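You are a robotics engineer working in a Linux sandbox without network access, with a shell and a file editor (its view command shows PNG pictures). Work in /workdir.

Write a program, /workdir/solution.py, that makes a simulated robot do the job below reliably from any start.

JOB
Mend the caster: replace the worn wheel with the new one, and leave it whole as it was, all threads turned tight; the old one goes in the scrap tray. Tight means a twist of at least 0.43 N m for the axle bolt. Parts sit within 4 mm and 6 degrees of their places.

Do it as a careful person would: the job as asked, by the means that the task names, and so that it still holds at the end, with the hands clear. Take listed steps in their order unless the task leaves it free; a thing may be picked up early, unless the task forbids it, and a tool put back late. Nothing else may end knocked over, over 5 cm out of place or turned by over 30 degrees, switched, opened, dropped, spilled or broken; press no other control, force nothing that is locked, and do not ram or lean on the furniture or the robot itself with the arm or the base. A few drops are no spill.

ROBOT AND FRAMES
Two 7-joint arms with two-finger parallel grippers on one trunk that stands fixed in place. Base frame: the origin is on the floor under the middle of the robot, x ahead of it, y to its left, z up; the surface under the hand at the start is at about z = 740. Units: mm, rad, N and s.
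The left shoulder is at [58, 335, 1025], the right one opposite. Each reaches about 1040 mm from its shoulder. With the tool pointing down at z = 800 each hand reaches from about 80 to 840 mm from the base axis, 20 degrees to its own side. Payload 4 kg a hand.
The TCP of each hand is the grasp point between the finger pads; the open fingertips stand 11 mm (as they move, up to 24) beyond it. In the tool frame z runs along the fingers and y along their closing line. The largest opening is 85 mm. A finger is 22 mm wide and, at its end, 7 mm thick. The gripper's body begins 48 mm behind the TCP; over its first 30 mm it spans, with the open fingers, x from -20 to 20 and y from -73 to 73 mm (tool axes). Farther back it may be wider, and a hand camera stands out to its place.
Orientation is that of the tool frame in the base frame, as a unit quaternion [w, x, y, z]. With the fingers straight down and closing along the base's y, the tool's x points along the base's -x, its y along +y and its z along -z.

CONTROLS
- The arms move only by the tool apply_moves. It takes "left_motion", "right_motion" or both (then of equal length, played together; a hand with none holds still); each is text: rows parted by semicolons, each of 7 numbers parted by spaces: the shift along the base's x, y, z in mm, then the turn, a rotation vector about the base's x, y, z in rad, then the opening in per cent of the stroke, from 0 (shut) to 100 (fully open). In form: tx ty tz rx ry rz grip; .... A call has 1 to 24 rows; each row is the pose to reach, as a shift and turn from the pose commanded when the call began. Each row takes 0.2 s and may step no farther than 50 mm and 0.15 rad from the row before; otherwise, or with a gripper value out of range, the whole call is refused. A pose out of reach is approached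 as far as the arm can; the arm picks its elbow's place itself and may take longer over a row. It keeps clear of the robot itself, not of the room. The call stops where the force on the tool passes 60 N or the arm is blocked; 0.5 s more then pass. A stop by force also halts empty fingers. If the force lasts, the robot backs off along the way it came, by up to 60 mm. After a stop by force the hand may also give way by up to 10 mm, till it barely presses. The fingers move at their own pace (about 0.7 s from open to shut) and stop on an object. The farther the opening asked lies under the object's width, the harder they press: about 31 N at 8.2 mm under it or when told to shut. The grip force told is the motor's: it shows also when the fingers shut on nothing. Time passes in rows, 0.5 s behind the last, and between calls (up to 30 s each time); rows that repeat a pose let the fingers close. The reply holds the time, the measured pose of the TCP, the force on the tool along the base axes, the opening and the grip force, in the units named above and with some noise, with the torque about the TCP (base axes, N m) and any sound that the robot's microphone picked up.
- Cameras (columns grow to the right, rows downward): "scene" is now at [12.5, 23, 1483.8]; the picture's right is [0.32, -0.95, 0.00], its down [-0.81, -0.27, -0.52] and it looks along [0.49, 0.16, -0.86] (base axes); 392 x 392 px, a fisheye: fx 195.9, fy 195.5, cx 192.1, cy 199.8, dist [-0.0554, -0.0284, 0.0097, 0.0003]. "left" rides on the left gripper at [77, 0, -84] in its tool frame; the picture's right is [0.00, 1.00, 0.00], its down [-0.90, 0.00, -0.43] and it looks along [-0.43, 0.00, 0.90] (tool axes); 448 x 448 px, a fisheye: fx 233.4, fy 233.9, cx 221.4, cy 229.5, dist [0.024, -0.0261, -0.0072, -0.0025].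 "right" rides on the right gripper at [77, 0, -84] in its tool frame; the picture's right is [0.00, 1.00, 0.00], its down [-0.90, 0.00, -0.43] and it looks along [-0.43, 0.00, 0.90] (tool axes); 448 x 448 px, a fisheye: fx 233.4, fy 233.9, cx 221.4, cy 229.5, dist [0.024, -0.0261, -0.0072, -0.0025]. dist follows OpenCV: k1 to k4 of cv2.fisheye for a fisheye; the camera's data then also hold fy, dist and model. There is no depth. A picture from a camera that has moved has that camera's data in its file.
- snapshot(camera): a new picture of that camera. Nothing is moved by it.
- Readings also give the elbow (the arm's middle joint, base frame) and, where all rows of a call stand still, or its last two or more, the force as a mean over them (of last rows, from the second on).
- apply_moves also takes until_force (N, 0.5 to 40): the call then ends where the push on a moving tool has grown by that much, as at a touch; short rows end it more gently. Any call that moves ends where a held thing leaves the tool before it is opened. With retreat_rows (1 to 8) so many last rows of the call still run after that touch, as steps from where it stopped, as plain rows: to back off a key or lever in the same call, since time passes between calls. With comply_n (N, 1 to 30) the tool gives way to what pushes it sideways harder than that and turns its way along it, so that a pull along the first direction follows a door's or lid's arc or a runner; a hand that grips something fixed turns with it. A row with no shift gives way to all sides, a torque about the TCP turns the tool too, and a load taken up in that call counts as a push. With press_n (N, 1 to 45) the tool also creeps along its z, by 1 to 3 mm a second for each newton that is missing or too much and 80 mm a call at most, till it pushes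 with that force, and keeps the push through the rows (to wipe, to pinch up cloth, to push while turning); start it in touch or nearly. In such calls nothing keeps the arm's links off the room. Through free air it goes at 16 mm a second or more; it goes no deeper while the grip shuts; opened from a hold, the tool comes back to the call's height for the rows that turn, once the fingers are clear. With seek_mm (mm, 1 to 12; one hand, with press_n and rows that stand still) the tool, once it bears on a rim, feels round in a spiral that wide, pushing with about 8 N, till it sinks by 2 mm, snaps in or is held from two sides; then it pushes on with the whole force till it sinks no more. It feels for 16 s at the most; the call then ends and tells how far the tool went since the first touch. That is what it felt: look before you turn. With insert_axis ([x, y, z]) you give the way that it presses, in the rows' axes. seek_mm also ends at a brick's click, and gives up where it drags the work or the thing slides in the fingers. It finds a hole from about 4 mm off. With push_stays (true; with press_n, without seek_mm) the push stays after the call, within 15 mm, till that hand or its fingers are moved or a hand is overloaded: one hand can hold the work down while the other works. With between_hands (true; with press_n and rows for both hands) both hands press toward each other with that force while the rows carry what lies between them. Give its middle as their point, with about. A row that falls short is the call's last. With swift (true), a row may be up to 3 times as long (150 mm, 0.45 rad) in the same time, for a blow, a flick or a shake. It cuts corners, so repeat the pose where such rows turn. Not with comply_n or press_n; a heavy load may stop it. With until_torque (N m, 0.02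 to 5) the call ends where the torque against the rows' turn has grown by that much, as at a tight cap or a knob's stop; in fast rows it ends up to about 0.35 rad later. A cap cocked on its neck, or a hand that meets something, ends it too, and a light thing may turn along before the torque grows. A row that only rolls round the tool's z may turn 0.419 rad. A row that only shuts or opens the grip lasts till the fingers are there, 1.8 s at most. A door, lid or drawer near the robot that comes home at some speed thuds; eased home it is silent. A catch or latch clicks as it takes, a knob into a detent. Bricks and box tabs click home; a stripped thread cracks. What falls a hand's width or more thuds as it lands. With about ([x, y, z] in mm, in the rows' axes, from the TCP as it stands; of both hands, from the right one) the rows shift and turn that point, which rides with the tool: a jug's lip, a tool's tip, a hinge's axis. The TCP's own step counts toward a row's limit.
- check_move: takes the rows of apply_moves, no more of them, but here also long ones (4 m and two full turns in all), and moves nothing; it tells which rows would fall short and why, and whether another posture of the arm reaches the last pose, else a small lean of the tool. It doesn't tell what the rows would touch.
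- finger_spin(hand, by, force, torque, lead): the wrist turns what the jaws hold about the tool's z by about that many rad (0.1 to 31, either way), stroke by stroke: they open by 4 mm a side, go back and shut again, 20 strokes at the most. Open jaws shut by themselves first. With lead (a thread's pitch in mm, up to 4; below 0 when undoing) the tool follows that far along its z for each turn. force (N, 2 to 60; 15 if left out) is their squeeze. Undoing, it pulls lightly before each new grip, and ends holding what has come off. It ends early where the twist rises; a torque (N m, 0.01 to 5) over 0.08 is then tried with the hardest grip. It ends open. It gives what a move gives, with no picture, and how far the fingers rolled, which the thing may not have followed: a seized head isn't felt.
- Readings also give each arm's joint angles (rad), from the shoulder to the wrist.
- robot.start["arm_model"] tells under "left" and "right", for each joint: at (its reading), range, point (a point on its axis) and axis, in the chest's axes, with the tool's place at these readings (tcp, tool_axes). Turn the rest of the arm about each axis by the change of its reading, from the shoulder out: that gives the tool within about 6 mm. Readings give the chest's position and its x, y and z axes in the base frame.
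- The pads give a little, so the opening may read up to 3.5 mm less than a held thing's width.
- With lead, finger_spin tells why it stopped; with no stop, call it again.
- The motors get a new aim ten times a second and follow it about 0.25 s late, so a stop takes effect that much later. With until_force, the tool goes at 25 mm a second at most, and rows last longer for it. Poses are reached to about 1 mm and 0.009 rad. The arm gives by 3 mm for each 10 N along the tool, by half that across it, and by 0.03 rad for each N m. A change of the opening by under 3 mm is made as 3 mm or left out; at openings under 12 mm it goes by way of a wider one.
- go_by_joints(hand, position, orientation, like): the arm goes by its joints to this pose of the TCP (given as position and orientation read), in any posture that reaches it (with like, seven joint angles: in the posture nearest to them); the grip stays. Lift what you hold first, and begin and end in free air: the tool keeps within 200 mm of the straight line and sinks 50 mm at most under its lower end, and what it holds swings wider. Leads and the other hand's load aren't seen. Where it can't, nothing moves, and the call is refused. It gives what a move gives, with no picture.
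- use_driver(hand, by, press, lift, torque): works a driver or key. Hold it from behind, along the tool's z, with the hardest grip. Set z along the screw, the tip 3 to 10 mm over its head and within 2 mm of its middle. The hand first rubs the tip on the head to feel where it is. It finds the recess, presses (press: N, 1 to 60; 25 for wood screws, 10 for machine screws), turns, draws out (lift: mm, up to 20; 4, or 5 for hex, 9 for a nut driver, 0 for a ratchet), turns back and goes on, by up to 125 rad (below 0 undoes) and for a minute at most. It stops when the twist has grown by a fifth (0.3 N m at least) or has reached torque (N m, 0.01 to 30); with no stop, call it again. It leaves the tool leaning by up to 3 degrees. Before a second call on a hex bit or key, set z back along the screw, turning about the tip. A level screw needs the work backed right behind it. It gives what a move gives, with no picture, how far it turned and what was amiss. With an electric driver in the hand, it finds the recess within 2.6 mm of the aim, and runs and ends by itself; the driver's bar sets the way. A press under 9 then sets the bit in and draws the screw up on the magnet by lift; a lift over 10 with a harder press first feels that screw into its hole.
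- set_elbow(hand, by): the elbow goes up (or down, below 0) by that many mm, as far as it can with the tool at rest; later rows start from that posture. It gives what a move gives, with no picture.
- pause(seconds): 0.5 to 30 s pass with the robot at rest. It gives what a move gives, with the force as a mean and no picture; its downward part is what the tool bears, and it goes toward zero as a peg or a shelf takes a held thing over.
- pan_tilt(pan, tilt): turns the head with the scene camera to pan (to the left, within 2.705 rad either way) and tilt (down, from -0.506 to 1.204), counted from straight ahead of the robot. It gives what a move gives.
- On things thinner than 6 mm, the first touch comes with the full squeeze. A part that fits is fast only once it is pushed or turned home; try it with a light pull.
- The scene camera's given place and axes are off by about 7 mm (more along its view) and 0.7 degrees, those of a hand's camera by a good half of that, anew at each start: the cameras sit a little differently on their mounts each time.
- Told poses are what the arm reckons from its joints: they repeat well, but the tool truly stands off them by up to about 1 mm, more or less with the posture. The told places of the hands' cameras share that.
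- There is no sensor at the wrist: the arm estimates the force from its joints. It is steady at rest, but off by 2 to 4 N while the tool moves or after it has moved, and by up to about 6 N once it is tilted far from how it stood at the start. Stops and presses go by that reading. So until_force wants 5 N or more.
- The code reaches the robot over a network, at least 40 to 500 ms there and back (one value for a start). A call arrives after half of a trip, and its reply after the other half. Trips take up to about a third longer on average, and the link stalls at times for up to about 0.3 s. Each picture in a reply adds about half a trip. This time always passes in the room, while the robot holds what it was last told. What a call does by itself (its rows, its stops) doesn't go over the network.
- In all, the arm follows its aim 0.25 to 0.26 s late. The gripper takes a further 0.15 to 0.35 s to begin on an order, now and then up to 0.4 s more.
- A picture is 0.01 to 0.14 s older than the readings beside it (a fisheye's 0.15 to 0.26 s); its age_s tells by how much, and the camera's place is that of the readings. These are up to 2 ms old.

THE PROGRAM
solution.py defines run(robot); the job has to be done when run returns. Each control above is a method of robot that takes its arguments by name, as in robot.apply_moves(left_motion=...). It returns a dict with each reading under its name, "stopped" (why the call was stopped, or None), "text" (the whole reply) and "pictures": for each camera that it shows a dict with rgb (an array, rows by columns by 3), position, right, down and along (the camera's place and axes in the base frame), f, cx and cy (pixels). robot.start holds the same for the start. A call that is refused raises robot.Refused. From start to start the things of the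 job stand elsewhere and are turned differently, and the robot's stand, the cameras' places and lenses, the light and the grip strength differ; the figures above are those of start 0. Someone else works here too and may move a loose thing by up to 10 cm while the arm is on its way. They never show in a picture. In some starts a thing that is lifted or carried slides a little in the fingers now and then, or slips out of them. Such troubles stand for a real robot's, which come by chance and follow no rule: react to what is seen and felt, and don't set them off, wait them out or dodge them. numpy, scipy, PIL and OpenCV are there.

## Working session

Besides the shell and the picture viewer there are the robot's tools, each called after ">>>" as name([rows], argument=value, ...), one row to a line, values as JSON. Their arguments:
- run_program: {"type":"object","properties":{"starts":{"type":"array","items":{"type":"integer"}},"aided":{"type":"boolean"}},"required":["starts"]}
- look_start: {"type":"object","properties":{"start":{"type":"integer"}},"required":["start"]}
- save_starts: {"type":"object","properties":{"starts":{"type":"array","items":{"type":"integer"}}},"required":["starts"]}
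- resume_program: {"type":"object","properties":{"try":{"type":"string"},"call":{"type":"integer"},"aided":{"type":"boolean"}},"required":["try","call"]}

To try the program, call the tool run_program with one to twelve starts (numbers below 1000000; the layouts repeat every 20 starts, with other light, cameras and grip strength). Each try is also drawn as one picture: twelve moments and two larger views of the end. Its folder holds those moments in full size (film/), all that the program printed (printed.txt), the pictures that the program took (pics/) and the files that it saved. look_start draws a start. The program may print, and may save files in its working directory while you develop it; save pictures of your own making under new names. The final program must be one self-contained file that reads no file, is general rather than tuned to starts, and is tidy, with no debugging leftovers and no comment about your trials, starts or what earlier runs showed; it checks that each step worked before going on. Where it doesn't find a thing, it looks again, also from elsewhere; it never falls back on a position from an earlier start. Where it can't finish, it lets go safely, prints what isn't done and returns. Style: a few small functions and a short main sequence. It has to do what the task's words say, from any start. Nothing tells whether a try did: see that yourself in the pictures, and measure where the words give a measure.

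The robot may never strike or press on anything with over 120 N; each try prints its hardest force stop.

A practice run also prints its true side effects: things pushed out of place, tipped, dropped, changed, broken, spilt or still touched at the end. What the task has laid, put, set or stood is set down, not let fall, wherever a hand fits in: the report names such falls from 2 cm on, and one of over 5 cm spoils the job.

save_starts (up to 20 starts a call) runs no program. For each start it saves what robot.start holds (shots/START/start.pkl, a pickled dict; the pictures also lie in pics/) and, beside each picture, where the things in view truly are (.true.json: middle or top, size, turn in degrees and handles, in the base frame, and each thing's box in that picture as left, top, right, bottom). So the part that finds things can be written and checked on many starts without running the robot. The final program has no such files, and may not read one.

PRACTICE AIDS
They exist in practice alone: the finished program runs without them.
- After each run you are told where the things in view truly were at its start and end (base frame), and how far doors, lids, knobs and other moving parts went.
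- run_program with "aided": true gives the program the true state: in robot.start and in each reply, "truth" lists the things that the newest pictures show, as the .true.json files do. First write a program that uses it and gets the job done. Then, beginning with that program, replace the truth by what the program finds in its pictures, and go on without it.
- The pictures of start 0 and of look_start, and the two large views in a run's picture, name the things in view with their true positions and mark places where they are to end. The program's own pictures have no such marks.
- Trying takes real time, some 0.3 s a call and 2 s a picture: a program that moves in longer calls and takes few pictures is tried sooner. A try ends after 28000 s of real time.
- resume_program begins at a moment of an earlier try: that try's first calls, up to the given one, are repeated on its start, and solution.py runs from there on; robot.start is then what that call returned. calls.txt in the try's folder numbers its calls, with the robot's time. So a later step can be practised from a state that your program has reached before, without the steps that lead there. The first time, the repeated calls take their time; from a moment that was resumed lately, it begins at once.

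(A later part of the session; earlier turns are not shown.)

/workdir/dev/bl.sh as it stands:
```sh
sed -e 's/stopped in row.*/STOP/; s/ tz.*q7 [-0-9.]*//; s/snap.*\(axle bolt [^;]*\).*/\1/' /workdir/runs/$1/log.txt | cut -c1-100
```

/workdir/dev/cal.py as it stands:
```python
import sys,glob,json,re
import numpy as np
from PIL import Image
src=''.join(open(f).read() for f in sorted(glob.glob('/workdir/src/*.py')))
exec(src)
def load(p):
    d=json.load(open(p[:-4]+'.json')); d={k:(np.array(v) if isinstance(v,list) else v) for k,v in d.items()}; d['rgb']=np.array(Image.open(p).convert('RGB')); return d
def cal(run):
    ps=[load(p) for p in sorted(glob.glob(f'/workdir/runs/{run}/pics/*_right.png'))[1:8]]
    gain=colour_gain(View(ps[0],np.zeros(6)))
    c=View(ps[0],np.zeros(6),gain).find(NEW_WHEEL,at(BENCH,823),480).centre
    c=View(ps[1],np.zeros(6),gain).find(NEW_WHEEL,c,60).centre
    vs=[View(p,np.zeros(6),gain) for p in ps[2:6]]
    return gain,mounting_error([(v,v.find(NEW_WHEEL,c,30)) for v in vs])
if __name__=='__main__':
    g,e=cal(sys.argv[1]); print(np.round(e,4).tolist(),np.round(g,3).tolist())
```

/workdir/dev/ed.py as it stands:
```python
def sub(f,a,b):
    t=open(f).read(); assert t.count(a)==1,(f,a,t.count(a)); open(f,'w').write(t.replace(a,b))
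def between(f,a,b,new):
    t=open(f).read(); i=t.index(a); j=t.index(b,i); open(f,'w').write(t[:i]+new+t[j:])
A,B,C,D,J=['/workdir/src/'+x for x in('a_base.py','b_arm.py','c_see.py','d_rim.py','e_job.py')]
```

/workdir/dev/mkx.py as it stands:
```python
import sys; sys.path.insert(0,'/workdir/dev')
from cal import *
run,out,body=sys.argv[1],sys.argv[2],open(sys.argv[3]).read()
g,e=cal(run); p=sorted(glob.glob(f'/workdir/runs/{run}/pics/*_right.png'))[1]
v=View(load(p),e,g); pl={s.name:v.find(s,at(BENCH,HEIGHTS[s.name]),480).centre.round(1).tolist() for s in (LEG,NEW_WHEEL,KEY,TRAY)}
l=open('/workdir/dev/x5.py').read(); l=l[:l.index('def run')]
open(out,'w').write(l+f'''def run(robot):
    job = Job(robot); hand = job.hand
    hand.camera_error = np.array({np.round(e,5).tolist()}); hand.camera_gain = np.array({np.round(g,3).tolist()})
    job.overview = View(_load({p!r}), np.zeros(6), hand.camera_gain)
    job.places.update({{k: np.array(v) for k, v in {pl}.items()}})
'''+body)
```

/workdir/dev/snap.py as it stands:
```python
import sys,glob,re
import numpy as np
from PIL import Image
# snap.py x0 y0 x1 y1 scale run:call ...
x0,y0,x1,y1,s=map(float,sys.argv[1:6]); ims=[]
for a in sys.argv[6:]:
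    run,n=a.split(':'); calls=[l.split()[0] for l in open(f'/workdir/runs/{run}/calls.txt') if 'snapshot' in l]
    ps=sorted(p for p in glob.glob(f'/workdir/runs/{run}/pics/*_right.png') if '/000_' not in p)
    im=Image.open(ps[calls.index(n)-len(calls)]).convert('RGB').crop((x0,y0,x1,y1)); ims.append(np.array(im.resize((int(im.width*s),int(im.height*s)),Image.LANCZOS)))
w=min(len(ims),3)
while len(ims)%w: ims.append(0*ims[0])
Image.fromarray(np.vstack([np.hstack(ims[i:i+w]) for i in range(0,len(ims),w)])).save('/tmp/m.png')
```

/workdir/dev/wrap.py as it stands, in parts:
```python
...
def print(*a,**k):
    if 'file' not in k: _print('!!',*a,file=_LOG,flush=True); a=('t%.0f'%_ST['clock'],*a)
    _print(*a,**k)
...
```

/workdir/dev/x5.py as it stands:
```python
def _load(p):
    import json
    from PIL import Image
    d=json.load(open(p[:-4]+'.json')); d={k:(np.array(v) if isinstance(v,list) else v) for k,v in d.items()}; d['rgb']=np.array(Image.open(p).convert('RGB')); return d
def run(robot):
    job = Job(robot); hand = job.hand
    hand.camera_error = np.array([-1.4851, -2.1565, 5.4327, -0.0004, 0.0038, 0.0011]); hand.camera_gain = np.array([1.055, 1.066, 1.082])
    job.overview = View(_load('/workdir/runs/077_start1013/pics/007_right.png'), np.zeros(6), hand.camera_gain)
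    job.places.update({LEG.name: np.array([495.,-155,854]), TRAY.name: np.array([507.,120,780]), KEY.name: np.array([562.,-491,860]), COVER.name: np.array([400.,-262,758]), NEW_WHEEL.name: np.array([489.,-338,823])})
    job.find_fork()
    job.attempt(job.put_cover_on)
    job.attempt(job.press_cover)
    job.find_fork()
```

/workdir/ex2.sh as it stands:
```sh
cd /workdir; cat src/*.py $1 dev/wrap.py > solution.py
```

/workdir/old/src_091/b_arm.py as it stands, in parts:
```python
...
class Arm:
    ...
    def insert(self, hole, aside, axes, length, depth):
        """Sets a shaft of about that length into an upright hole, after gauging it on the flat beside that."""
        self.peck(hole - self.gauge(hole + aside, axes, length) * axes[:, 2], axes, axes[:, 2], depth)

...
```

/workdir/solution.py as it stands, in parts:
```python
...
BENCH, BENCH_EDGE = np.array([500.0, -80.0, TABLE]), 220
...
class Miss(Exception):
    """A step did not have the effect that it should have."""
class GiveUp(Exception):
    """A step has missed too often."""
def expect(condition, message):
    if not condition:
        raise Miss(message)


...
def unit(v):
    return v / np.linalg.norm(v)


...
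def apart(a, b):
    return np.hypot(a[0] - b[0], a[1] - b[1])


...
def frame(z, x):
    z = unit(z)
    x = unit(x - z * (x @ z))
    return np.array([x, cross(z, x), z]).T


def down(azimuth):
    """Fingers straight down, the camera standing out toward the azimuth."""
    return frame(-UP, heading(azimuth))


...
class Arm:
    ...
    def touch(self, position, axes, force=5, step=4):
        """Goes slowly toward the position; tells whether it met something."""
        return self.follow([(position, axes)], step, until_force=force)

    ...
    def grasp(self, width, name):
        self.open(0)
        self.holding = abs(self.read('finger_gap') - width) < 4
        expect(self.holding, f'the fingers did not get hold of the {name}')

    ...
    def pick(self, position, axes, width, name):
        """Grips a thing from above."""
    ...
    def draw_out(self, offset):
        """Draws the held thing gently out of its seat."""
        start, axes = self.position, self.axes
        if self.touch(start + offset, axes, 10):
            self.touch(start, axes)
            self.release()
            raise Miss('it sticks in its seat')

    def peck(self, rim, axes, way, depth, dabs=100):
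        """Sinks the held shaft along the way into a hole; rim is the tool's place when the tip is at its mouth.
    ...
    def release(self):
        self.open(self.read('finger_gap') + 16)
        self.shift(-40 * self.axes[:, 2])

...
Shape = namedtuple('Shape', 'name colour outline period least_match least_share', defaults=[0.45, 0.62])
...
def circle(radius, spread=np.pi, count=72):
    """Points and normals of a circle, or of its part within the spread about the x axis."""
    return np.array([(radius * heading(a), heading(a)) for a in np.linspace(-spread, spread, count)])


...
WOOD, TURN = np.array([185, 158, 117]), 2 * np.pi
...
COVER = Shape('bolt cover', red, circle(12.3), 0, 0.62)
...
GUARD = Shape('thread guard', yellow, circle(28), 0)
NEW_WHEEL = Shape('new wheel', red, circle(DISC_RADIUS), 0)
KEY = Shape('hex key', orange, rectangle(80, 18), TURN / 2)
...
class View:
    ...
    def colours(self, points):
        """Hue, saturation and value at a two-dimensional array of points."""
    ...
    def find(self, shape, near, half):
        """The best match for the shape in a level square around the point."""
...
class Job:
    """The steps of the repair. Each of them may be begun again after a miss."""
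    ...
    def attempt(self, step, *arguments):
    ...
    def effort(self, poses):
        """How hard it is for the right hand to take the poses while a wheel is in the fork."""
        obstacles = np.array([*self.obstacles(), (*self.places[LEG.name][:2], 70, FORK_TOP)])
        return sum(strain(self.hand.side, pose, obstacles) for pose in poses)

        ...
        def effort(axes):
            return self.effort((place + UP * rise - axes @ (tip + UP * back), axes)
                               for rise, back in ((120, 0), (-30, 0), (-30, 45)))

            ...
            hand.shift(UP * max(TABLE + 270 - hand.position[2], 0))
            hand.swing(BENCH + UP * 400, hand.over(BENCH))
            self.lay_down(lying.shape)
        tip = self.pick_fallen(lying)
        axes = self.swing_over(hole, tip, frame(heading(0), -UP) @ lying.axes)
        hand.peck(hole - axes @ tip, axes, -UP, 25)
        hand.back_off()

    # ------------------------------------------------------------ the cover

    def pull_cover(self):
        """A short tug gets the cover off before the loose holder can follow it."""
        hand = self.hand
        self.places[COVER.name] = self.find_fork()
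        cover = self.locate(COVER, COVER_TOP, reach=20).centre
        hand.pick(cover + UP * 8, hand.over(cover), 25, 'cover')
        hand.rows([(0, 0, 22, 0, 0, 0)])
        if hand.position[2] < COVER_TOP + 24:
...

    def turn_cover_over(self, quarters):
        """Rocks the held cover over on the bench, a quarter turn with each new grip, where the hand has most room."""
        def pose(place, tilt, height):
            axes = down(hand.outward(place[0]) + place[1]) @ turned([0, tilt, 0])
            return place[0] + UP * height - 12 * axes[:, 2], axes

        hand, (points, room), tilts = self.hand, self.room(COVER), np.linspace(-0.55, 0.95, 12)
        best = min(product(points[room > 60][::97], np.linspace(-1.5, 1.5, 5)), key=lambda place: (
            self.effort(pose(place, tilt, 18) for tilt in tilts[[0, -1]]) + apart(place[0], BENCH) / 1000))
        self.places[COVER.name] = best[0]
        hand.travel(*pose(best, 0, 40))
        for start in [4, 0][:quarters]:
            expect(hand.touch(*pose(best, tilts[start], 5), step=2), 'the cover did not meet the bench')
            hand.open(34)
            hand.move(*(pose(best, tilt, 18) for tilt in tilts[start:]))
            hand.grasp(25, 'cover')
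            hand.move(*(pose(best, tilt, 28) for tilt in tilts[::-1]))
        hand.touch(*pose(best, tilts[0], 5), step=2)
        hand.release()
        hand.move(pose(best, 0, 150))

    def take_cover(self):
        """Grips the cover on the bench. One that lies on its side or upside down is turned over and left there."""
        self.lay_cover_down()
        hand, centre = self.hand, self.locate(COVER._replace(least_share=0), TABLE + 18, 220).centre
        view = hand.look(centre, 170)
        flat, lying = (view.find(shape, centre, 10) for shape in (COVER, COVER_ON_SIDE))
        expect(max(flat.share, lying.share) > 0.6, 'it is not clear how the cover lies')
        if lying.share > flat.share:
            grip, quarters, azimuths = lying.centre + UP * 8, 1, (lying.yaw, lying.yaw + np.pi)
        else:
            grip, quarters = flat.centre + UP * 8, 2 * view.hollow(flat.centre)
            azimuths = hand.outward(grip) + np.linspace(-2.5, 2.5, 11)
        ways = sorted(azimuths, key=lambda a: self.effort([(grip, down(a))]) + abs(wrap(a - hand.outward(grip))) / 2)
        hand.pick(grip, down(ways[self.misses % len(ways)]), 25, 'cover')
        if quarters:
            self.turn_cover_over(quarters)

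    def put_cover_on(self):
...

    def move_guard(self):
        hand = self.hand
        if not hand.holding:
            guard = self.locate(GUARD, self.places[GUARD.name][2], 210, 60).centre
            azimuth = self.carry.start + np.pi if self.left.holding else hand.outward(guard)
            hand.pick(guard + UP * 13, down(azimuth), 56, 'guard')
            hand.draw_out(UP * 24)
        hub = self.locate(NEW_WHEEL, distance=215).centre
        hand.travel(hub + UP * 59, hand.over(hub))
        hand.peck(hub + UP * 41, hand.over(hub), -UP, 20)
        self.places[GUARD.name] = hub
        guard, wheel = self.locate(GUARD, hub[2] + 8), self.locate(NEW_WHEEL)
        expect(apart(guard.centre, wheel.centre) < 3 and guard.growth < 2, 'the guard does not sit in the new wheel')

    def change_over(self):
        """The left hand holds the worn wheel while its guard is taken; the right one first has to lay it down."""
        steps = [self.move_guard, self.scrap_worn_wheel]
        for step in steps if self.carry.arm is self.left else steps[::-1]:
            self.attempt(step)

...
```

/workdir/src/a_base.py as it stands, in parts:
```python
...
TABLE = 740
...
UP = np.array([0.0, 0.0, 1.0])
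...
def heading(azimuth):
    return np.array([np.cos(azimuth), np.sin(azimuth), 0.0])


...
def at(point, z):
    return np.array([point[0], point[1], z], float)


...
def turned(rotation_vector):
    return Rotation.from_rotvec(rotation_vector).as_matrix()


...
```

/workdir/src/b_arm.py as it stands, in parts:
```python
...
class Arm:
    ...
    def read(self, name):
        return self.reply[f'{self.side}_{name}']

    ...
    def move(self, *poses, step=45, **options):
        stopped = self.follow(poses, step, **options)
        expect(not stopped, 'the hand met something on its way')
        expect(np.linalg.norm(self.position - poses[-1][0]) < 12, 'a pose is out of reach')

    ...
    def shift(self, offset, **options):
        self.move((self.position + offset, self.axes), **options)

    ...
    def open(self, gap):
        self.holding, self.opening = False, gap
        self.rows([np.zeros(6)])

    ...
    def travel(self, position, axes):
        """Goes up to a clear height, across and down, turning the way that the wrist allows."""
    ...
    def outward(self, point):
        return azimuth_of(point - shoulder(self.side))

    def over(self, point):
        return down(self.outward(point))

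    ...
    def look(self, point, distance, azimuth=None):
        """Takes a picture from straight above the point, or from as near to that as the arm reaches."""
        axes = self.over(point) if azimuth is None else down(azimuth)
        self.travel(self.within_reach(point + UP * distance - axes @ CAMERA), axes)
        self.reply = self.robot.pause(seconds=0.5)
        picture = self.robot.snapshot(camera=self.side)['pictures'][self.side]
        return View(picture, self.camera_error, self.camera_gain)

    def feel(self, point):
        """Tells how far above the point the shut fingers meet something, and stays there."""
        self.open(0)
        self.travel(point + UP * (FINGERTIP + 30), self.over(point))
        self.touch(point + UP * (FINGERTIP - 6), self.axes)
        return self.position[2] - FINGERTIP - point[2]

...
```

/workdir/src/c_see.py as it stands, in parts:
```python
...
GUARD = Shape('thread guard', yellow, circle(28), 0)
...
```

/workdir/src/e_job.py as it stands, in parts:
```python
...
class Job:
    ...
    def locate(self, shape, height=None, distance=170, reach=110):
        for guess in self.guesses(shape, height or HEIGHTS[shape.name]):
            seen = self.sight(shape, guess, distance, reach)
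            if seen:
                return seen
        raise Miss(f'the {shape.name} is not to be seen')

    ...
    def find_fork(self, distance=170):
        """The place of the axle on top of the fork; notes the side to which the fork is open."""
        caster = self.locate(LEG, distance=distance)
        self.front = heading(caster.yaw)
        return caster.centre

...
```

>>> resume_program(try="098_start4017", call=222, aided=true)

```text
start 4017: the program ran to its end; ended at 530 s after 8 calls; force stops 0; side effects: none; picture: runs/099_start4017/film.png
truly, at the start (base frame, mm): caster holder middle [478.0, -25.0, 799.0], turned -138.0 degrees; new wheel middle [399.0, -252.0, 809.0], turned -84.0 degrees; thread guard middle [441.0, 16.0, 834.0], turned -138.0 degrees; bolt cover middle [441.0, 16.0, 863.0], turned -138.0 degrees; worn wheel middle [441.0, 16.0, 826.0], turned -138.0 degrees; scrap tray top [460.0, 230.0, 744.0], turned -90.0 degrees; scrap tray middle [460.0, 230.0, 760.0], turned -90.0 degrees; hex key middle [563.0, -348.0, 804.0], turned -115.0 degrees; wheel stand middle [399.0, -252.0, 770.0], turned -84.0 degrees; leaflet middle [783.0, 46.0, 873.0], turned -97.0 degrees; tool block middle [586.0, -348.0, 765.0], turned -115.0 degrees
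truly, at the end (base frame, mm): caster holder middle [477.0, -25.0, 799.0], turned -138.0 degrees; new wheel middle [400.0, -252.0, 809.0], turned -85.0 degrees; thread guard middle [521.0, -224.0, 754.0], turned -8.0 degrees; axle bolt middle [623.0, -338.0, 783.0], turned -18.0 degrees; bolt cover middle [584.0, -184.0, 749.0], turned -165.0 degrees; worn wheel middle [356.0, 64.0, 754.0], turned -139.0 degrees; scrap tray top [460.0, 230.0, 744.0], turned -90.0 degrees; hex key middle [564.0, -349.0, 804.0], turned -115.0 degrees; wheel stand middle [399.0, -252.0, 770.0], turned -84.0 degrees; tool block middle [586.0, -348.0, 765.0], turned -115.0 degrees; leaflet middle [783.0, 46.0, 873.0], turned -97.0 degrees
t526 Sighting(centre=array([ 520.42162255, -224.77011181,  748.        ]), yaw=np.float64(2.083856235777682e-23), growth=np.float64(0.81752915173349), match=0.8556060791015625, share=np.float64(1.0))
t530 ion.py", line 223, in travel
    self.move((start, self.axes), *halfway, (end, axes), (position, axes))
    ~~~~~~~~~^^^^^^^^^^^^^^^^^^^^^^^^^^^^^^^^^^^^^^^^^^^^^^^^^^^^^^^^^^^^^
  File "solution.py", line 174, in move
    expect(np.linalg.norm(self.position - poses[-1][0]) < 12, 'a pose is out of reach')
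    ~~~~~~^^^^^^^^^^^^^^^^^^^^^^^^^^^^^^^^^^^^^^^^^^^^^^^^^^^^^^^^^^^^^^^^^^^^^^^^^^^^^
  File "solution.py", line 40, in expect
    raise Miss(message)
<run_path>.Miss: a pose is out of reach

t530 end
```

```bash
cd /workdir && cat > /tmp/b.py <<'E'
    job.front = heading(np.radians(132))
    hand.open(85)
    g = job.locate(GUARD, TABLE + 8, 220)
    c = at(g.centre, TABLE)
    hand.look(c + UP * 8, 170)
    axes = hand.over(c) @ turned([0, -0.4, 0])
    hand.travel(c + UP * 60, axes); robot.pause(seconds=0.5); robot.snapshot(camera='right')
    print('stem top', hand.feel(c + UP * 28) + 28)
    print('cap top', hand.feel(c + UP * 6 + 27 * heading(hand.outward(c) + 1.57)) + 6)
    hand.open(40); hand.travel(c + UP * 55, hand.over(c)); hand.move((c + UP * 34, hand.over(c))); hand.open(0); print('stem', hand.read('finger_gap'))
    hand.shift(UP * 50); robot.pause(seconds=0.5); robot.snapshot(camera='right'); hand.shift(-UP * 50)
    hand.open(40); hand.shift(UP * 100)
E
python dev/mkx.py 098_start4017 dev/x9.py /tmp/b.py && sh ex2.sh dev/x9.py
```

```text
(no output)
```

>>> resume_program(try="098_start4017", call=222)

```text
start 4017: the program ran to its end; ended at 557 s after 29 calls; force stops 0; side effects: none; picture: runs/100_start4017/film.png
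truly, at the start (base frame, mm): caster holder middle [478.0, -25.0, 799.0], turned -138.0 degrees; new wheel middle [399.0, -252.0, 809.0], turned -84.0 degrees; thread guard middle [441.0, 16.0, 834.0], turned -138.0 degrees; bolt cover middle [441.0, 16.0, 863.0], turned -138.0 degrees; worn wheel middle [441.0, 16.0, 826.0], turned -138.0 degrees; scrap tray top [460.0, 230.0, 744.0], turned -90.0 degrees; scrap tray middle [460.0, 230.0, 760.0], turned -90.0 degrees; hex key middle [563.0, -348.0, 804.0], turned -115.0 degrees; wheel stand middle [399.0, -252.0, 770.0], turned -84.0 degrees; leaflet middle [783.0, 46.0, 873.0], turned -97.0 degrees; tool block middle [586.0, -348.0, 765.0], turned -115.0 degrees
truly, at the end (base frame, mm): 
t539 stem top 29.399999999999977
t545 cap top 9.399999999999977
t551 stem 13.7
t557 end
```

```bash
cd /workdir && r=$(ls runs | tail -1); python dev/snap.py 124 100 324 300 2 $(grep snapshot runs/$r/calls.txt | tail -3 | awk -v r=$r '{print r":"$1}')
```

```text
(no output)
```

View /tmp/m.png

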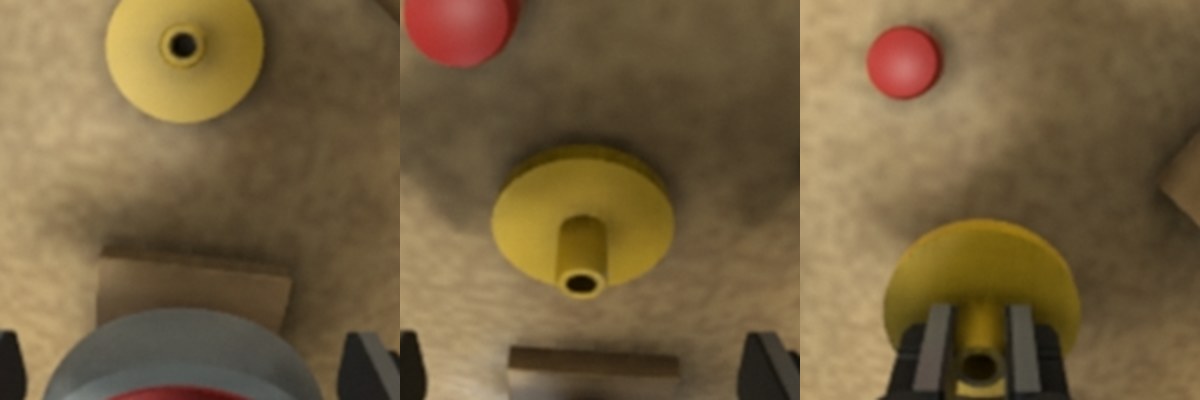

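```bash
cd /workdir && python - <<'E'
import sys; sys.path.insert(0,'dev')
from ed import *
sub(C,"NEW_WHEEL = Shape('new wheel'","LEANING_GUARD = Shape('thread guard', yellow, circle(28) * [(0.82, 1, 0), (1, 1, 0)], TURN / 2)\nNEW_WHEEL = Shape('new wheel'")
between(J,"    def turn_cover_over(self","    def take_cover(self","")
sub(J,"    # ------------------------------------------------------------ the cover\n",'''    def rock_over(self, shape, width, height, tilts, starts):
        """Turns the held thing over on the bench, by the range of tilts with each new grip, where there is room."""
        def pose(place, tilt, rise):
            axes = down(hand.outward(place[0]) + place[1]) @ turned([0, tilt, 0])
            return place[0] + UP * rise - 12 * axes[:, 2], axes

        hand, (points, room), tilts = self.hand, self.room(shape), np.linspace(*tilts, 12)
        best = min(product(points[room > 60][::97], np.linspace(-1.5, 1.5, 5)), key=lambda place: (
            self.effort(pose(place, tilt, height) for tilt in tilts[[0, -1]]) + apart(place[0], BENCH) / 1000))
        self.places[shape.name] = best[0]
        hand.travel(*pose(best, 0, height + 22))
        for start in starts:
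            expect(hand.touch(*pose(best, start, 5), step=2), f'the {shape.name} did not meet the bench')
            hand.open(width + 9)
            hand.move(*(pose(best, tilt, height) for tilt in tilts[tilts >= start]))
            hand.grasp(width, shape.name)
            hand.move(*(pose(best, tilt, height + 16) for tilt in tilts[::-1]))
        hand.touch(*pose(best, tilts[0], 5), step=2)
        hand.release()
        hand.move(pose(best, 0, 150))

    # ------------------------------------------------------------ the cover
''')
sub(J,"            self.turn_cover_over(quarters)\n","            self.rock_over(COVER, 25, 18, (-0.55, 0.95), [0, -0.55][:quarters])\n")
between(J,"    def move_guard(self","    def change_over(self",'''    def take_fallen_guard(self):
        """A guard that leans on its stem is gripped aslant; one that lies on its cap is tipped over and left there."""
        hand, centre = self.hand, self.locate(GUARD._replace(least_match=0.35, least_share=0), TABLE + 15, 220).centre
        view = hand.look(at(centre, TABLE + 25), 170)
        flat, leaning = view.find(GUARD, at(centre, TABLE + 8), 10), view.find(LEANING_GUARD, at(centre, TABLE + 25), 10)
        expect(max(flat.share, leaning.share) > 0.6, 'it is not clear how the guard lies')
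        if flat.share > leaning.share:
            hand.pick(flat.centre + UP * 28, hand.over(centre), 14, 'guard')
            return self.rock_over(GUARD, 14, 25, (-0.7, 1.05), [0])
        to_bore = min((side * 5 * heading(leaning.yaw) for side in (-1, 1)),
                      key=lambda step: view.colours(leaning.centre + step + circle(2)[None, :, 0])[..., 2].mean())
        axis = unit(unit(to_bore) + UP * 1.05)
        poses = [(leaning.centre + to_bore + 13 * axis, frame(-axis, side * to_bore)) for side in (-1, 1)]
        hand.pick(*min(poses, key=lambda pose: self.effort([pose])), 56, 'guard')

    def take_guard(self):
        hand = self.hand
        try:
            guard = self.locate(GUARD, self.places[GUARD.name][2], 210, 60).centre
        except Miss:
            if self.left.holding:
                self.attempt(self.scrap_worn_wheel)
            while not hand.holding:
                self.attempt(self.take_fallen_guard)
            return
        azimuth = self.carry.start + np.pi if self.left.holding else hand.outward(guard)
        hand.pick(guard + UP * 13, down(azimuth), 56, 'guard')
        hand.draw_out(UP * 24)

    def move_guard(self):
        hand = self.hand
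        if not hand.holding:
            self.take_guard()
        self.places[GUARD.name] = self.places[NEW_WHEEL.name] + UP * 8
        hub = self.locate(NEW_WHEEL, distance=215).centre
        hand.travel(hub + UP * 59, hand.over(hub))
        hand.peck(hub + UP * 41, hand.over(hub), -UP, 20)
        self.places[GUARD.name] = hub + UP * 8
        guard, wheel = self.locate(GUARD, hub[2] + 8), self.locate(NEW_WHEEL)
        expect(apart(guard.centre, wheel.centre) < 3 and guard.growth < 2, 'the guard does not sit in the new wheel')

''')
E
cat > dev/x10.py <<'E'
import random as _r
_take=Job.take_guard
def take_guard(self):
    _take(self)
    if not _ST.get('dropped'):
        _ST['dropped']=1; hand=self.hand
        self.places[GUARD.name] = self.places[NEW_WHEEL.name] + UP * 8
        points, room = self.room(GUARD); ok=points[(room>70)&(np.linalg.norm(points-BENCH,axis=1)<250)]
        spot=ok[_r.randrange(len(ok))]
        hand.travel(at(spot,TABLE+200), hand.over(spot)@turned([_r.uniform(-.2,.2),_r.uniform(-.2,.2),0])); hand.open(80)
        raise Miss('dropped at %s'%spot)
Job.take_guard=take_guard
def fit_new_wheel(self): raise GiveUp('end of test')
Job.fit_new_wheel=fit_new_wheel
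E
sh ex2.sh dev/x10.py; python -m pyflakes solution.py | head
```

```text
python3.13: No module named pyflakes
```

>>> run_program(starts=[4010,4012,4013,4015,4017,4018], aided=true)

```text
start 4010: the program ran to its end; ended at 560 s after 227 calls; force stops 0; side effects: none; picture: runs/101_start4010/film.png
truly, at the start (base frame, mm): caster holder middle [550.0, 102.0, 799.0], turned -104.0 degrees; new wheel middle [592.0, -97.0, 809.0], turned -125.0 degrees; thread guard middle [497.0, 116.0, 834.0], turned -104.0 degrees; bolt cover middle [497.0, 116.0, 863.0], turned -104.0 degrees; worn wheel middle [497.0, 116.0, 826.0], turned -104.0 degrees; scrap tray top [510.0, 330.0, 744.0], turned -90.0 degrees; scrap tray middle [510.0, 330.0, 760.0], turned -90.0 degrees; hex key middle [451.0, -279.0, 804.0], turned -92.0 degrees; wheel stand middle [592.0, -97.0, 770.0], turned -125.0 degrees; tool block middle [472.0, -270.0, 765.0], turned -92.0 degrees; leaflet middle [810.0, 225.0, 873.0], turned -84.0 degrees
truly, at the end (base frame, mm): caster holder middle [550.0, 102.0, 799.0], turned -103.0 degrees; new wheel middle [591.0, -98.0, 809.0], turned -125.0 degrees; thread guard middle [591.0, -97.0, 817.0], turned 125.0 degrees; bolt cover middle [452.0, -79.0, 749.0], turned -117.0 degrees; worn wheel middle [505.0, 317.0, 758.0], turned -74.0 degrees; scrap tray top [510.0, 330.0, 744.0], turned -90.0 degrees; scrap tray middle [510.0, 330.0, 760.0], turned -90.0 degrees; leaflet middle [810.0, 225.0, 873.0], turned -84.0 degrees; wheel stand middle [592.0, -97.0, 770.0], turned -125.0 degrees
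t405 move_guard: dropped at [ 596. -300.  740.]
t560 Not done: fit new wheel, centre new wheel, put bolt in, run bolt down, tighten bolt, return key, put cover on, press cover, clear away
t560 end

start 4012: the program ran to its end; ended at 471 s after 208 calls; force stops 0; side effects: none; picture: runs/101_start4012/film.png
truly, at the start (base frame, mm): caster holder middle [476.0, -74.0, 799.0], turned -108.0 degrees; new wheel middle [412.0, -300.0, 809.0], turned -93.0 degrees; thread guard middle [424.0, -57.0, 834.0], turned -108.0 degrees; bolt cover middle [424.0, -57.0, 863.0], turned -108.0 degrees; worn wheel middle [424.0, -57.0, 826.0], turned -108.0 degrees; scrap tray top [460.0, 180.0, 744.0], turned -90.0 degrees; hex key middle [512.0, -461.0, 804.0], turned -77.0 degrees; wheel stand middle [412.0, -300.0, 770.0], turned -93.0 degrees; tool block middle [529.0, -447.0, 765.0], turned -77.0 degrees; scrap tray middle [460.0, 180.0, 760.0], turned -90.0 degrees; leaflet middle [746.0, -30.0, 873.0], turned -82.0 degrees
truly, at the end (base frame, mm): caster holder middle [476.0, -74.0, 799.0], turned -108.0 degrees; new wheel middle [412.0, -300.0, 809.0], turned -93.0 degrees; thread guard middle [288.0, -326.0, 754.0], turned -23.0 degrees; bolt cover middle [550.0, -263.0, 752.0], turned -177.0 degrees; worn wheel middle [454.0, 168.0, 758.0], turned -69.0 degrees; scrap tray top [460.0, 180.0, 744.0], turned -90.0 degrees; wheel stand middle [412.0, -300.0, 770.0], turned -93.0 degrees; hex key middle [514.0, -462.0, 804.0], turned -77.0 degrees; tool block middle [530.0, -447.0, 765.0], turned -76.0 degrees
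t375 move_guard: dropped at [ 316. -224.  740.]
t450 take_fallen_guard: a pose is out of reach
t454 take_fallen_guard: a pose is out of reach
t459 take_fallen_guard: a pose is out of reach
t464 take_fallen_guard: a pose is out of reach
t469 take_fallen_guard: a pose is out of reach
t471 Not done: change over, fit new wheel, centre new wheel, put bolt in, run bolt down, tighten bolt, return key, put cover on, press cover, clear away
t471 end

start 4013: the program ran to its end; ended at 444 s after 169 calls; force stops 0; side effects: none; picture: runs/101_start4013/film.png
truly, at the start (base frame, mm): caster holder middle [546.0, -169.0, 799.0], turned -105.0 degrees; new wheel middle [485.0, -338.0, 809.0], turned -88.0 degrees; thread guard middle [493.0, -155.0, 834.0], turned -105.0 degrees; bolt cover middle [493.0, -155.0, 863.0], turned -105.0 degrees; worn wheel middle [493.0, -155.0, 826.0], turned -105.0 degrees; scrap tray top [510.0, 130.0, 744.0], turned -90.0 degrees; scrap tray middle [510.0, 130.0, 760.0], turned -90.0 degrees; hex key middle [558.0, -496.0, 804.0], turned -103.0 degrees; wheel stand middle [485.0, -338.0, 770.0], turned -88.0 degrees; tool block middle [580.0, -491.0, 765.0], turned -103.0 degrees
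truly, at the end (base frame, mm): caster holder middle [546.0, -170.0, 799.0], turned -104.0 degrees; new wheel middle [485.0, -338.0, 809.0], turned -88.0 degrees; thread guard middle [486.0, -338.0, 817.0], turned -107.0 degrees; axle bolt middle [614.0, -473.0, 783.0], turned 135.0 degrees; bolt cover middle [662.0, -360.0, 749.0], turned -129.0 degrees; worn wheel middle [500.0, 118.0, 758.0], turned -60.0 degrees; scrap tray top [510.0, 130.0, 744.0], turned -90.0 degrees; scrap tray middle [510.0, 130.0, 760.0], turned -90.0 degrees; leaflet middle [825.0, -60.0, 873.0], turned -101.0 degrees
t395 move_guard: a pose is out of reach
t444 Not done: fit new wheel, centre new wheel, put bolt in, run bolt down, tighten bolt, return key, put cover on, press cover, clear away
t444 end

start 4015: the program ran to its end; ended at 643 s after 298 calls; force stops 0; side effects: none; picture: runs/101_start4015/film.png
truly, at the start (base frame, mm): caster holder middle [538.0, -89.0, 799.0], turned -106.0 degrees; new wheel middle [318.0, -163.0, 809.0], turned -99.0 degrees; thread guard middle [485.0, -74.0, 834.0], turned -106.0 degrees; bolt cover middle [485.0, -74.0, 863.0], turned -106.0 degrees; worn wheel middle [485.0, -74.0, 826.0], turned -106.0 degrees; scrap tray top [460.0, 180.0, 744.0], turned -90.0 degrees; hex key middle [564.0, -447.0, 804.0], turned -104.0 degrees; tool block middle [586.0, -443.0, 765.0], turned -104.0 degrees; scrap tray middle [460.0, 180.0, 760.0], turned -90.0 degrees; wheel stand middle [318.0, -163.0, 770.0], turned -99.0 degrees
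truly, at the end (base frame, mm): caster holder middle [538.0, -89.0, 799.0], turned -106.0 degrees; new wheel middle [318.0, -163.0, 809.0], turned -99.0 degrees; thread guard middle [351.0, -538.0, 767.0], turned -131.0 degrees; bolt cover middle [523.0, -260.0, 749.0], turned -128.0 degrees; worn wheel middle [448.0, 178.0, 758.0], turned -75.0 degrees; scrap tray top [461.0, 180.0, 744.0], turned -90.0 degrees; wheel stand middle [318.0, -163.0, 770.0], turned -99.0 degrees; scrap tray middle [461.0, 180.0, 760.0], turned -90.0 degrees
t407 move_guard: dropped at [380.  32. 740.]
t510 take_fallen_guard: the fingers did not get hold of the guard
t550 take_fallen_guard: the thread guard is not to be seen
t581 take_fallen_guard: the thread guard is not to be seen
t612 take_fallen_guard: the thread guard is not to be seen
t643 take_fallen_guard: the thread guard is not to be seen
t643 Not done: change over, fit new wheel, centre new wheel, put bolt in, run bolt down, tighten bolt, return key, put cover on, press cover, clear away
t643 end

start 4017: the program ran to its end; ended at 589 s after 262 calls; force stops 0; side effects: caster guard on the floor; picture: runs/101_start4017/film.png
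truly, at the start (base frame, mm): caster holder middle [478.0, -25.0, 799.0], turned -138.0 degrees; new wheel middle [399.0, -252.0, 809.0], turned -84.0 degrees; thread guard middle [441.0, 16.0, 834.0], turned -138.0 degrees; bolt cover middle [441.0, 16.0, 863.0], turned -138.0 degrees; worn wheel middle [441.0, 16.0, 826.0], turned -138.0 degrees; scrap tray top [460.0, 230.0, 744.0], turned -90.0 degrees; scrap tray middle [460.0, 230.0, 760.0], turned -90.0 degrees; hex key middle [563.0, -348.0, 804.0], turned -115.0 degrees; wheel stand middle [399.0, -252.0, 770.0], turned -84.0 degrees; leaflet middle [783.0, 46.0, 873.0], turned -97.0 degrees; tool block middle [586.0, -348.0, 765.0], turned -115.0 degrees
truly, at the end (base frame, mm): 
t380 move_guard: dropped at [300.  60. 740.]
t469 take_fallen_guard: the thread guard is not to be seen
t499 take_fallen_guard: the thread guard is not to be seen
t528 take_fallen_guard: the thread guard is not to be seen
t559 take_fallen_guard: the thread guard is not to be seen
t588 take_fallen_guard: the thread guard is not to be seen
t588 Not done: change over, fit new wheel, centre new wheel, put bolt in, run bolt down, tighten bolt, return key, put cover on, press cover, clear away
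t588 end

start 4018: the program ran to its end; ended at 708 s after 303 calls; force stops 0; side effects: caster guard on the floor; picture: runs/101_start4018/film.png
truly, at the start (base frame, mm): caster holder middle [657.0, -58.0, 799.0], turned -75.0 degrees; new wheel middle [712.0, -235.0, 809.0], turned -104.0 degrees; thread guard middle [604.0, -73.0, 834.0], turned -75.0 degrees; bolt cover middle [604.0, -73.0, 863.0], turned -75.0 degrees; worn wheel middle [604.0, -73.0, 826.0], turned -75.0 degrees; scrap tray top [610.0, 180.0, 744.0], turned -90.0 degrees; scrap tray middle [610.0, 180.0, 760.0], turned -90.0 degrees; wheel stand middle [712.0, -235.0, 770.0], turned -104.0 degrees; hex key middle [716.0, -411.0, 804.0], turned -92.0 degrees
truly, at the end (base frame, mm): caster holder middle [657.0, -58.0, 799.0], turned -75.0 degrees; new wheel middle [712.0, -235.0, 809.0], turned -104.0 degrees; thread guard middle [936.0, -85.0, 15.0], turned -58.0 degrees; axle bolt middle [767.0, -378.0, 783.0], turned -142.0 degrees; bolt cover middle [592.0, -245.0, 749.0], turned -91.0 degrees; worn wheel middle [601.0, 173.0, 758.0], turned -39.0 degrees; scrap tray top [610.0, 180.0, 744.0], turned -90.0 degrees
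t413 move_guard: dropped at [ 340. -232.  740.]
t523 take_fallen_guard: the thread guard is not to be seen
t569 take_fallen_guard: the thread guard is not to be seen
t615 take_fallen_guard: the thread guard is not to be seen
t661 take_fallen_guard: the thread guard is not to be seen
t707 take_fallen_guard: the thread guard is not to be seen
t707 Not done: change over, fit new wheel, centre new wheel, put bolt in, run bolt down, tighten bolt, return key, put cover on, press cover, clear away
t707 end
```

```bash
cd /workdir && for s in 4010 4012 4015; do echo "=== $s"; awk '/== take_fallen_guard/{f=1} f' runs/101_start$s/log.txt | grep -v "snap\|check" | sed 's/thread guard/g/; s/tz.*gap/gap/; s/q7 [-0-9.]*//' | awk '/see|!!|==|gap1[34]|gap5[456]/' | head -26 | cut -c1-110; grep snap runs/101_start$s/log.txt | grep -o "guard \[[^;]*" | uniq | tail -5; done; grep -B8 -A3 '!! move_guard' runs/101_start4013/log.txt | cut -c1-150
```

```text
=== 4010
== take_fallen_guard 467
    see g [565.3 -186.7 755.0] y0 g-1.0 m0.04 s0.04
    see g [598.6 -321.6 755.0] y0 g3.7 m0.33 s0.22
    see g [592.2 -306.5 755.0] y0 g0.3 m0.76 s0.53
    see g [593.1 -310.6 755.0] y0 g1.4 m0.65 s0.38
    see g [591.3 -305.5 748.0] y0 g-0.2 m0.70 s0.19
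    see g [592.2 -305.9 765.0] y115 g0.3 m1.00 s1.00
  #191 503 r  [598.0 -318.4 774.6] F[3 1 -4] gap56.0    
  #192 508 r  [521.4 -127.6 953.6] F[-1 1 1] gap56.0    
    see new wheel [592.2 -96.7 823.0] y-0 g-0.1 m1.00 s1.00
  #195 511 r  [592.0 -96.2 882.5] F[-0 1 2] gap56.0    
  #196 512 r  [591.8 -97.1 877.0] F[0 1 0] gap56.0    
  #197 513 r  [592.8 -96.3 878.6] F[0 2 -0] gap56.0    
  #198 516 r  [592.5 -96.6 862.9] F[-0 1 1] gap56.0  {'until_force': 5} stopped in row 11 (right hand): the fo
  #199 518 r  [591.9 -96.5 862.9] F[-1 1 3] gap56.0    
  #200 520 r  [592.8 -97.3 862.7] F[0 -1 2] gap56.0    
  #201 521 r  [593.4 -96.5 862.6] F[-2 0 3] gap56.0    
  #202 523 r  [593.0 -95.6 862.2] F[-2 1 4] gap55.5    
  #203 524 r  [592.4 -95.0 862.4] F[-2 2 3] gap55.5    
  #204 526 r  [591.9 -95.7 862.4] F[-1 3 2] gap55.5    
  #205 528 r  [591.5 -96.7 862.6] F[1 2 2] gap55.5    
  #206 529 r  [591.4 -97.7 862.7] F[-1 2 4] gap55.5    
  #207 531 r  [591.9 -98.3 862.5] F[-1 1 2] gap55.5    
  #208 532 r  [593.1 -98.4 862.5] F[-2 1 5] gap55.5    
  #209 534 r  [593.6 -98.2 862.7] F[-0 1 4] gap55.5    
  #210 536 r  [594.3 -96.6 863.1] F[0 2 3] gap55.5    
guard [496 115 834] y-103 t0
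guard [413 135 834] y-103 t0
guard [591 -302 755] y-154 t45
guard [521 -129 928] y122 t8
guard [591 -97 817] y125 t0
=== 4012
== take_fallen_guard 434
    see g [292.3 -325.4 755.0] y-0 g0.5 m0.17 s1.00
    see g [292.5 -322.7 755.0] y-0 g2.2 m0.62 s0.75
    see g [288.5 -325.5 755.0] y0 g0.1 m0.87 s1.00
!! take_fallen_guard: a pose is out of reach
    see g [288.5 -325.6 755.0] y0 g0.0 m0.89 s1.00
!! take_fallen_guard: a pose is out of reach
    see g [288.5 -325.6 755.0] y0 g0.0 m0.88 s1.00
!! take_fallen_guard: a pose is out of reach
    see g [288.5 -325.7 755.0] y0 g0.0 m0.89 s1.00
!! take_fallen_guard: a pose is out of reach
    see g [288.4 -325.8 755.0] y0 g0.0 m0.88 s1.00
!! take_fallen_guard: a pose is out of reach
!! Not done: change over, fit new wheel, centre new wheel, put bolt in, run bolt down, tighten bolt, return ke
!! end
guard [424 -57 834] y-108 t0
guard [423 -57 834] y-108 t0
guard [343 -30 834] y-109 t0
guard [288 -326 754] y-23 t180
=== 4015
== take_fallen_guard 438
    see g [211.3 -102.8 755.0] y0 g-2.7 m0.09 s0.19
    see g [470.8 36.4 755.0] y0 g1.8 m0.66 s0.67
    see g [470.7 39.6 755.0] y0 g0.1 m0.99 s0.99
    see g [470.3 39.9 748.0] y0 g0.9 m0.97 s0.99
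    see g [471.0 39.8 765.0] y167 g0.8 m0.79 s0.31
  #198 462 r  [470.4 39.3 775.7] F[-0 -1 1] gap14.4    
  #199 467 r  [372.6 -476.9 961.8] F[1 -1 0] gap14.1    
  #200 469 r  [363.7 -523.7 798.9] F[1 -1 0] gap14.1    
  #201 472 r  [364.0 -523.9 775.5] F[-0 -3 1] gap14.1  {'until_force': 5} stopped in row 14 (right hand): the 
  #204 478 r  [368.6 -514.8 771.2] F[-0 0 -0] gap14.1    
  #205 483 r  [361.0 -531.4 789.9] F[-0 -1 -2] gap13.5    
  #206 486 r  [360.2 -530.6 772.6] F[-0 -2 -1] gap13.5  {'until_force': 5} stopped in row 11 (right hand): the
== take_fallen_guard 490
    see g [370.8 -498.4 755.0] y0 g2.1 m0.56 s0.32
    see g [368.9 -501.8 755.0] y0 g1.1 m0.67 s0.47
    see g [365.0 -504.8 748.0] y0 g-0.4 m0.60 s0.28
    see g [367.1 -504.9 765.0] y48 g0.2 m1.00 s1.00
!! take_fallen_guard: the fingers did not get hold of the guard
    see g [345.2 -556.0 755.0] y-0 g-3.9 m0.22 s0.22
    see g [38.8 -545.5 755.0] y-0 g0.2 m0.24 s0.24
    see g [518.6 99.3 755.0] y0 g-5.2 m0.20 s0.35
    see g [32.8 -498.0 755.0] y0 g3.8 m0.15 s0.12
    see g [338.8 -540.0 755.0] y0 g1.0 m0.17 s0.12
    see g [348.7 -560.9 755.0] y0 g0.4 m0.18 s0.11
!! take_fallen_guard: the g is not to be seen
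guard [485 -74 834] y-106 t0
guard [449 178 766] y-74 t0
guard [469 39 754] y-84 t180
guard [364 -509 755] y158 t45
guard [351 -538 767] y-131 t90
  #137 snap er holder [546 -170 799] y-104 t0; new wheel [485 -338 809] y-88 t0; ead guard [411 -134 834] y-104 t1; axle bolt [614 -473 783] y135 t0; 
    see thread guard [412.3 -133.2 848.0] y-0 g0.6 m0.99 s0.97
  #138 383 r  [344.3 -171.0 973.0] F[-1 -0 2] tz0.09 gap73.9 q7 -0.09   
  #139 385 r  [412.9 -133.1 895.9] F[0 1 3] tz0.12 gap73.9 q7 -0.67   
  #140 388 r  [411.6 -133.3 861.8] F[-1 -0 1] tz0.17 gap73.9 q7 -0.69 {'until_force': 8}  
  #141 390 r  [411.8 -132.9 861.6] F[-1 -0 2] tz0.17 gap54.5 q7 -0.69   
  #142 392 r  [411.6 -133.4 885.8] F[-0 1 0] tz-0.16 gap54.5 q7 -0.67 {'until_force': 10}  
  #143 395 r  [627.9 12.5 961.2] F[-1 -2 1] tz-0.14 gap54.5 q7 -0.04   
!! move_guard: a pose is out of reach
  #144 396 r  [628.3 12.5 964.4] F[-0 -1 -0] tz-0.13 gap54.5 q7 -0.03   
  #145 400 r  [408.8 -337.1 954.1] F[-2 0 0] tz-0.05 gap54.5 q7 -0.04   
  #147 snap er holder [546 -170 799] y-104 t0; new wheel [485 -338 809] y-88 t0; ead guard [409 -337 927] y-107 t2; axle bolt [614 -473 783] y135 t0; 
```

```bash
cd /workdir && grep -B9 'did not get hold of the guard' runs/101_start4015/log.txt | cut -c1-140; n=$(grep -B12 'did not get hold of the guard' runs/101_start4015/log.txt | grep snap | tail -1 | awk '{print substr($1,2)}'); echo $n; python dev/snap.py 164 70 284 190 3 101_start4015:$n 101_start4010:$(grep -B3 'y115 g0.3' runs/101_start4010/log.txt | grep snap | tail -1 | awk '{print substr($1,2)}')
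```

```text
    see thread guard [368.9 -501.8 755.0] y0 g1.1 m0.67 s0.47
  #216 498 r  [302.0 -464.6 850.4] F[0 -1 0] tz0.04 gap29.7 q7 -0.04   
  #218 snap er holder [538 -89 799] y-106 t0; new wheel [318 -163 809] y-99 t0; ead guard [364 -509 755] y158 t45; olt cover [523 -260 749] 
    see thread guard [365.0 -504.8 748.0] y0 g-0.4 m0.60 s0.28
    see thread guard [367.1 -504.9 765.0] y48 g0.2 m1.00 s1.00
  #219 502 r  [302.1 -464.6 850.8] F[-0 -1 -0] tz0.06 gap74.4 q7 -0.04   
  #220 506 r  [392.6 -476.8 799.3] F[0 -1 1] tz-0.06 gap74.4 q7 -2.44   
  #221 509 r  [376.4 -493.8 774.8] F[0 -1 2] tz-0.04 gap74.4 q7 -2.44 {'until_force': 8}  
  #222 510 r  [376.9 -494.4 775.5] F[0 -1 2] tz-0.08 gap8.1 q7 -2.43   
!! take_fallen_guard: the fingers did not get hold of the guard
218
```

View /tmp/m.png

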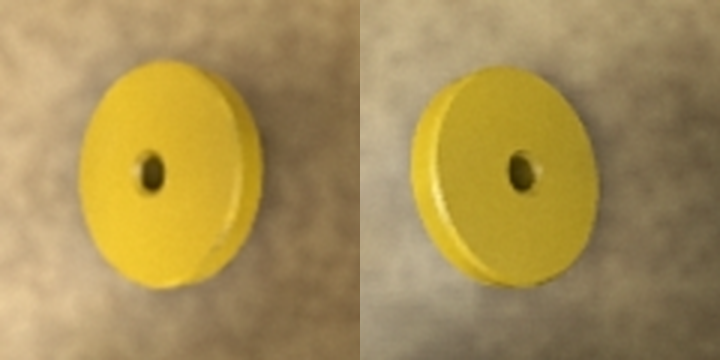

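```bash
cd /workdir && python - <<'E'
import sys; sys.path.insert(0,'dev')
from ed import *
between(J,"    def take_fallen_guard(self","    def move_guard(self",'''    def take_fallen_guard(self):
        """Grips the guard aslant where it leans on its stem; one that lies on its cap is first tipped over."""
        hand, top = self.hand, self.locate(GUARD._replace(least_match=0.35, least_share=0), TABLE + 25, 220).centre
        view = hand.look(top, 170)
        flat, leaning = view.find(GUARD, at(top, TABLE + 8), 10), view.find(LEANING_GUARD, top, 10)
        expect(max(flat.share, leaning.share) > 0.6, 'it is not clear how the guard lies')
        if flat.share > leaning.share:
            hand.pick(flat.centre + UP * 28, hand.over(top), 14, 'guard')
            self.rock_over(GUARD, 14, 25, (-0.7, 1.05), [0])
            raise Miss('the guard had to be tipped over')
        to_bore = min((side * 5 * heading(leaning.yaw) for side in (-1, 1)),
                      key=lambda step: view.colours(leaning.centre + step + circle(2)[None, :, 0])[..., 2].mean())
        axis = unit(unit(to_bore) + UP)
        poses = [(leaning.centre + to_bore + 8 * axis, frame(-axis, side * to_bore)) for side in (-1, 1)]
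        hand.pick(*min(poses, key=lambda pose: self.effort([pose])), 56, 'guard')

    def take_guard(self):
        hand = self.hand
        try:
            guard = self.locate(GUARD, self.places[GUARD.name][2], 210, 60).centre
        except Miss:
            if self.left.holding:
                self.attempt(self.scrap_worn_wheel)
            return self.attempt(self.take_fallen_guard)
        azimuth = self.carry.start + np.pi if self.left.holding else hand.outward(guard)
        hand.pick(guard + UP * 13, down(azimuth), 56, 'guard')
        return hand.draw_out(UP * 24)

''')
E
grep -n "== take_fallen_guard" -A1 runs/101_start4015/log.txt | head -3 | cut -c1-80; grep -n "== take_fallen_guard" -B3 runs/101_start4010/log.txt | cut -c1-60
cat > /tmp/b.py <<'E'
    import random, types
    job.find_fork(); job.carry = types.SimpleNamespace(start=0)
    job.places[COVER.name] = np.array([523., -260, 740]); job.places[GUARD.name] = job.places[NEW_WHEEL.name] + UP * 8
    for i in range(6):
        n = _ST['n']; job.attempt(job.move_guard); print('done', i, _ST['n'] - n)
        job.take_guard()
        points, room = job.room(GUARD); ok = points[(room > 70) & (np.linalg.norm(points - BENCH, axis=1) < 330) & (points[:, 0] > 340) & (points[:, 1] < 100)]
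        spot = ok[random.randrange(len(ok))]
        hand.travel(at(spot, TABLE + 85), hand.over(spot) @ turned([random.uniform(-.2, .2), random.uniform(0, .2), 0])); hand.open(80); hand.shift(UP * 100)
        job.places[GUARD.name] = job.places[NEW_WHEEL.name] + UP * 8
E
python dev/mkx.py 101_start4015 dev/x9.py /tmp/b.py && sh ex2.sh dev/x9.py
```

```text
198:== take_fallen_guard 438
199-  #182 441 r  [254.2 -204.7 890.8] F[-0 -1 -0] tz0.04 gap80.4 q7 -0.07   
--
184-  #168 466 r  [442.7 231.7 953.9] F[1 1 -0] tz-0.07 gap8
185-  #170 snap er holder [550 102 799] y-103 t0; new wheel 
186-    see worn wheel [505.8 318.0 758.0] y0 g0.3 m0.75 s0.
187:== take_fallen_guard 467
```

>>> resume_program(try="101_start4015", call=181, aided=true)

```text
start 4015: the program ran to its end; ended at 805 s after 249 calls; force stops 0; side effects: none; picture: runs/102_start4015/film.png
truly, at the start (base frame, mm): caster holder middle [538.0, -89.0, 799.0], turned -106.0 degrees; new wheel middle [318.0, -163.0, 809.0], turned -99.0 degrees; thread guard middle [485.0, -74.0, 834.0], turned -106.0 degrees; bolt cover middle [485.0, -74.0, 863.0], turned -106.0 degrees; worn wheel middle [485.0, -74.0, 826.0], turned -106.0 degrees; scrap tray top [460.0, 180.0, 744.0], turned -90.0 degrees; hex key middle [564.0, -447.0, 804.0], turned -104.0 degrees; tool block middle [586.0, -443.0, 765.0], turned -104.0 degrees; scrap tray middle [460.0, 180.0, 760.0], turned -90.0 degrees; wheel stand middle [318.0, -163.0, 770.0], turned -99.0 degrees
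truly, at the end (base frame, mm): caster holder middle [538.0, -89.0, 799.0], turned -106.0 degrees; new wheel middle [316.0, -159.0, 809.0], turned -101.0 degrees; thread guard middle [325.0, -158.0, 836.0], turned -164.0 degrees; bolt cover middle [523.0, -260.0, 749.0], turned -128.0 degrees; worn wheel middle [448.0, 178.0, 758.0], turned -75.0 degrees; scrap tray top [461.0, 180.0, 744.0], turned -90.0 degrees; wheel stand middle [316.0, -160.0, 770.0], turned -100.0 degrees; hex key middle [565.0, -446.0, 804.0], turned -104.0 degrees; tool block middle [586.0, -443.0, 765.0], turned -104.0 degrees; scrap tray middle [461.0, 180.0, 760.0], turned -90.0 degrees
t523 take_fallen_guard: the guard had to be tipped over
t579 done 0 87
t650 take_fallen_guard: a pose is out of reach
t732 move_guard: it slipped out of the fingers
t778 take_fallen_guard: it is not clear how the guard lies
t784 take_fallen_guard: it is not clear how the guard lies
t791 take_fallen_guard: it is not clear how the guard lies
t797 take_fallen_guard: it is not clear how the guard lies
t804 take_fallen_guard: it is not clear how the guard lies
t805   self.take_guard()
    ~~~~~~~~~~~~~~~^^
  File "solution.py", line 1102, in take_guard
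    return self.attempt(self.take_fallen_guard)
           ~~~~~~~~~~~~^^^^^^^^^^^^^^^^^^^^^^^^
  File "solution.py", line 1254, in _att
    _l('== %s %.0f'%(step.__name__,_ST['clock'])); return _attempt(self,step,*a)
                                                          ~~~~~~~~^^^^^^^^^^^^^^
  File "solution.py", line 628, in attempt
    raise GiveUp(step.__name__)
<run_path>.GiveUp: take_fallen_guard

t805 end
```

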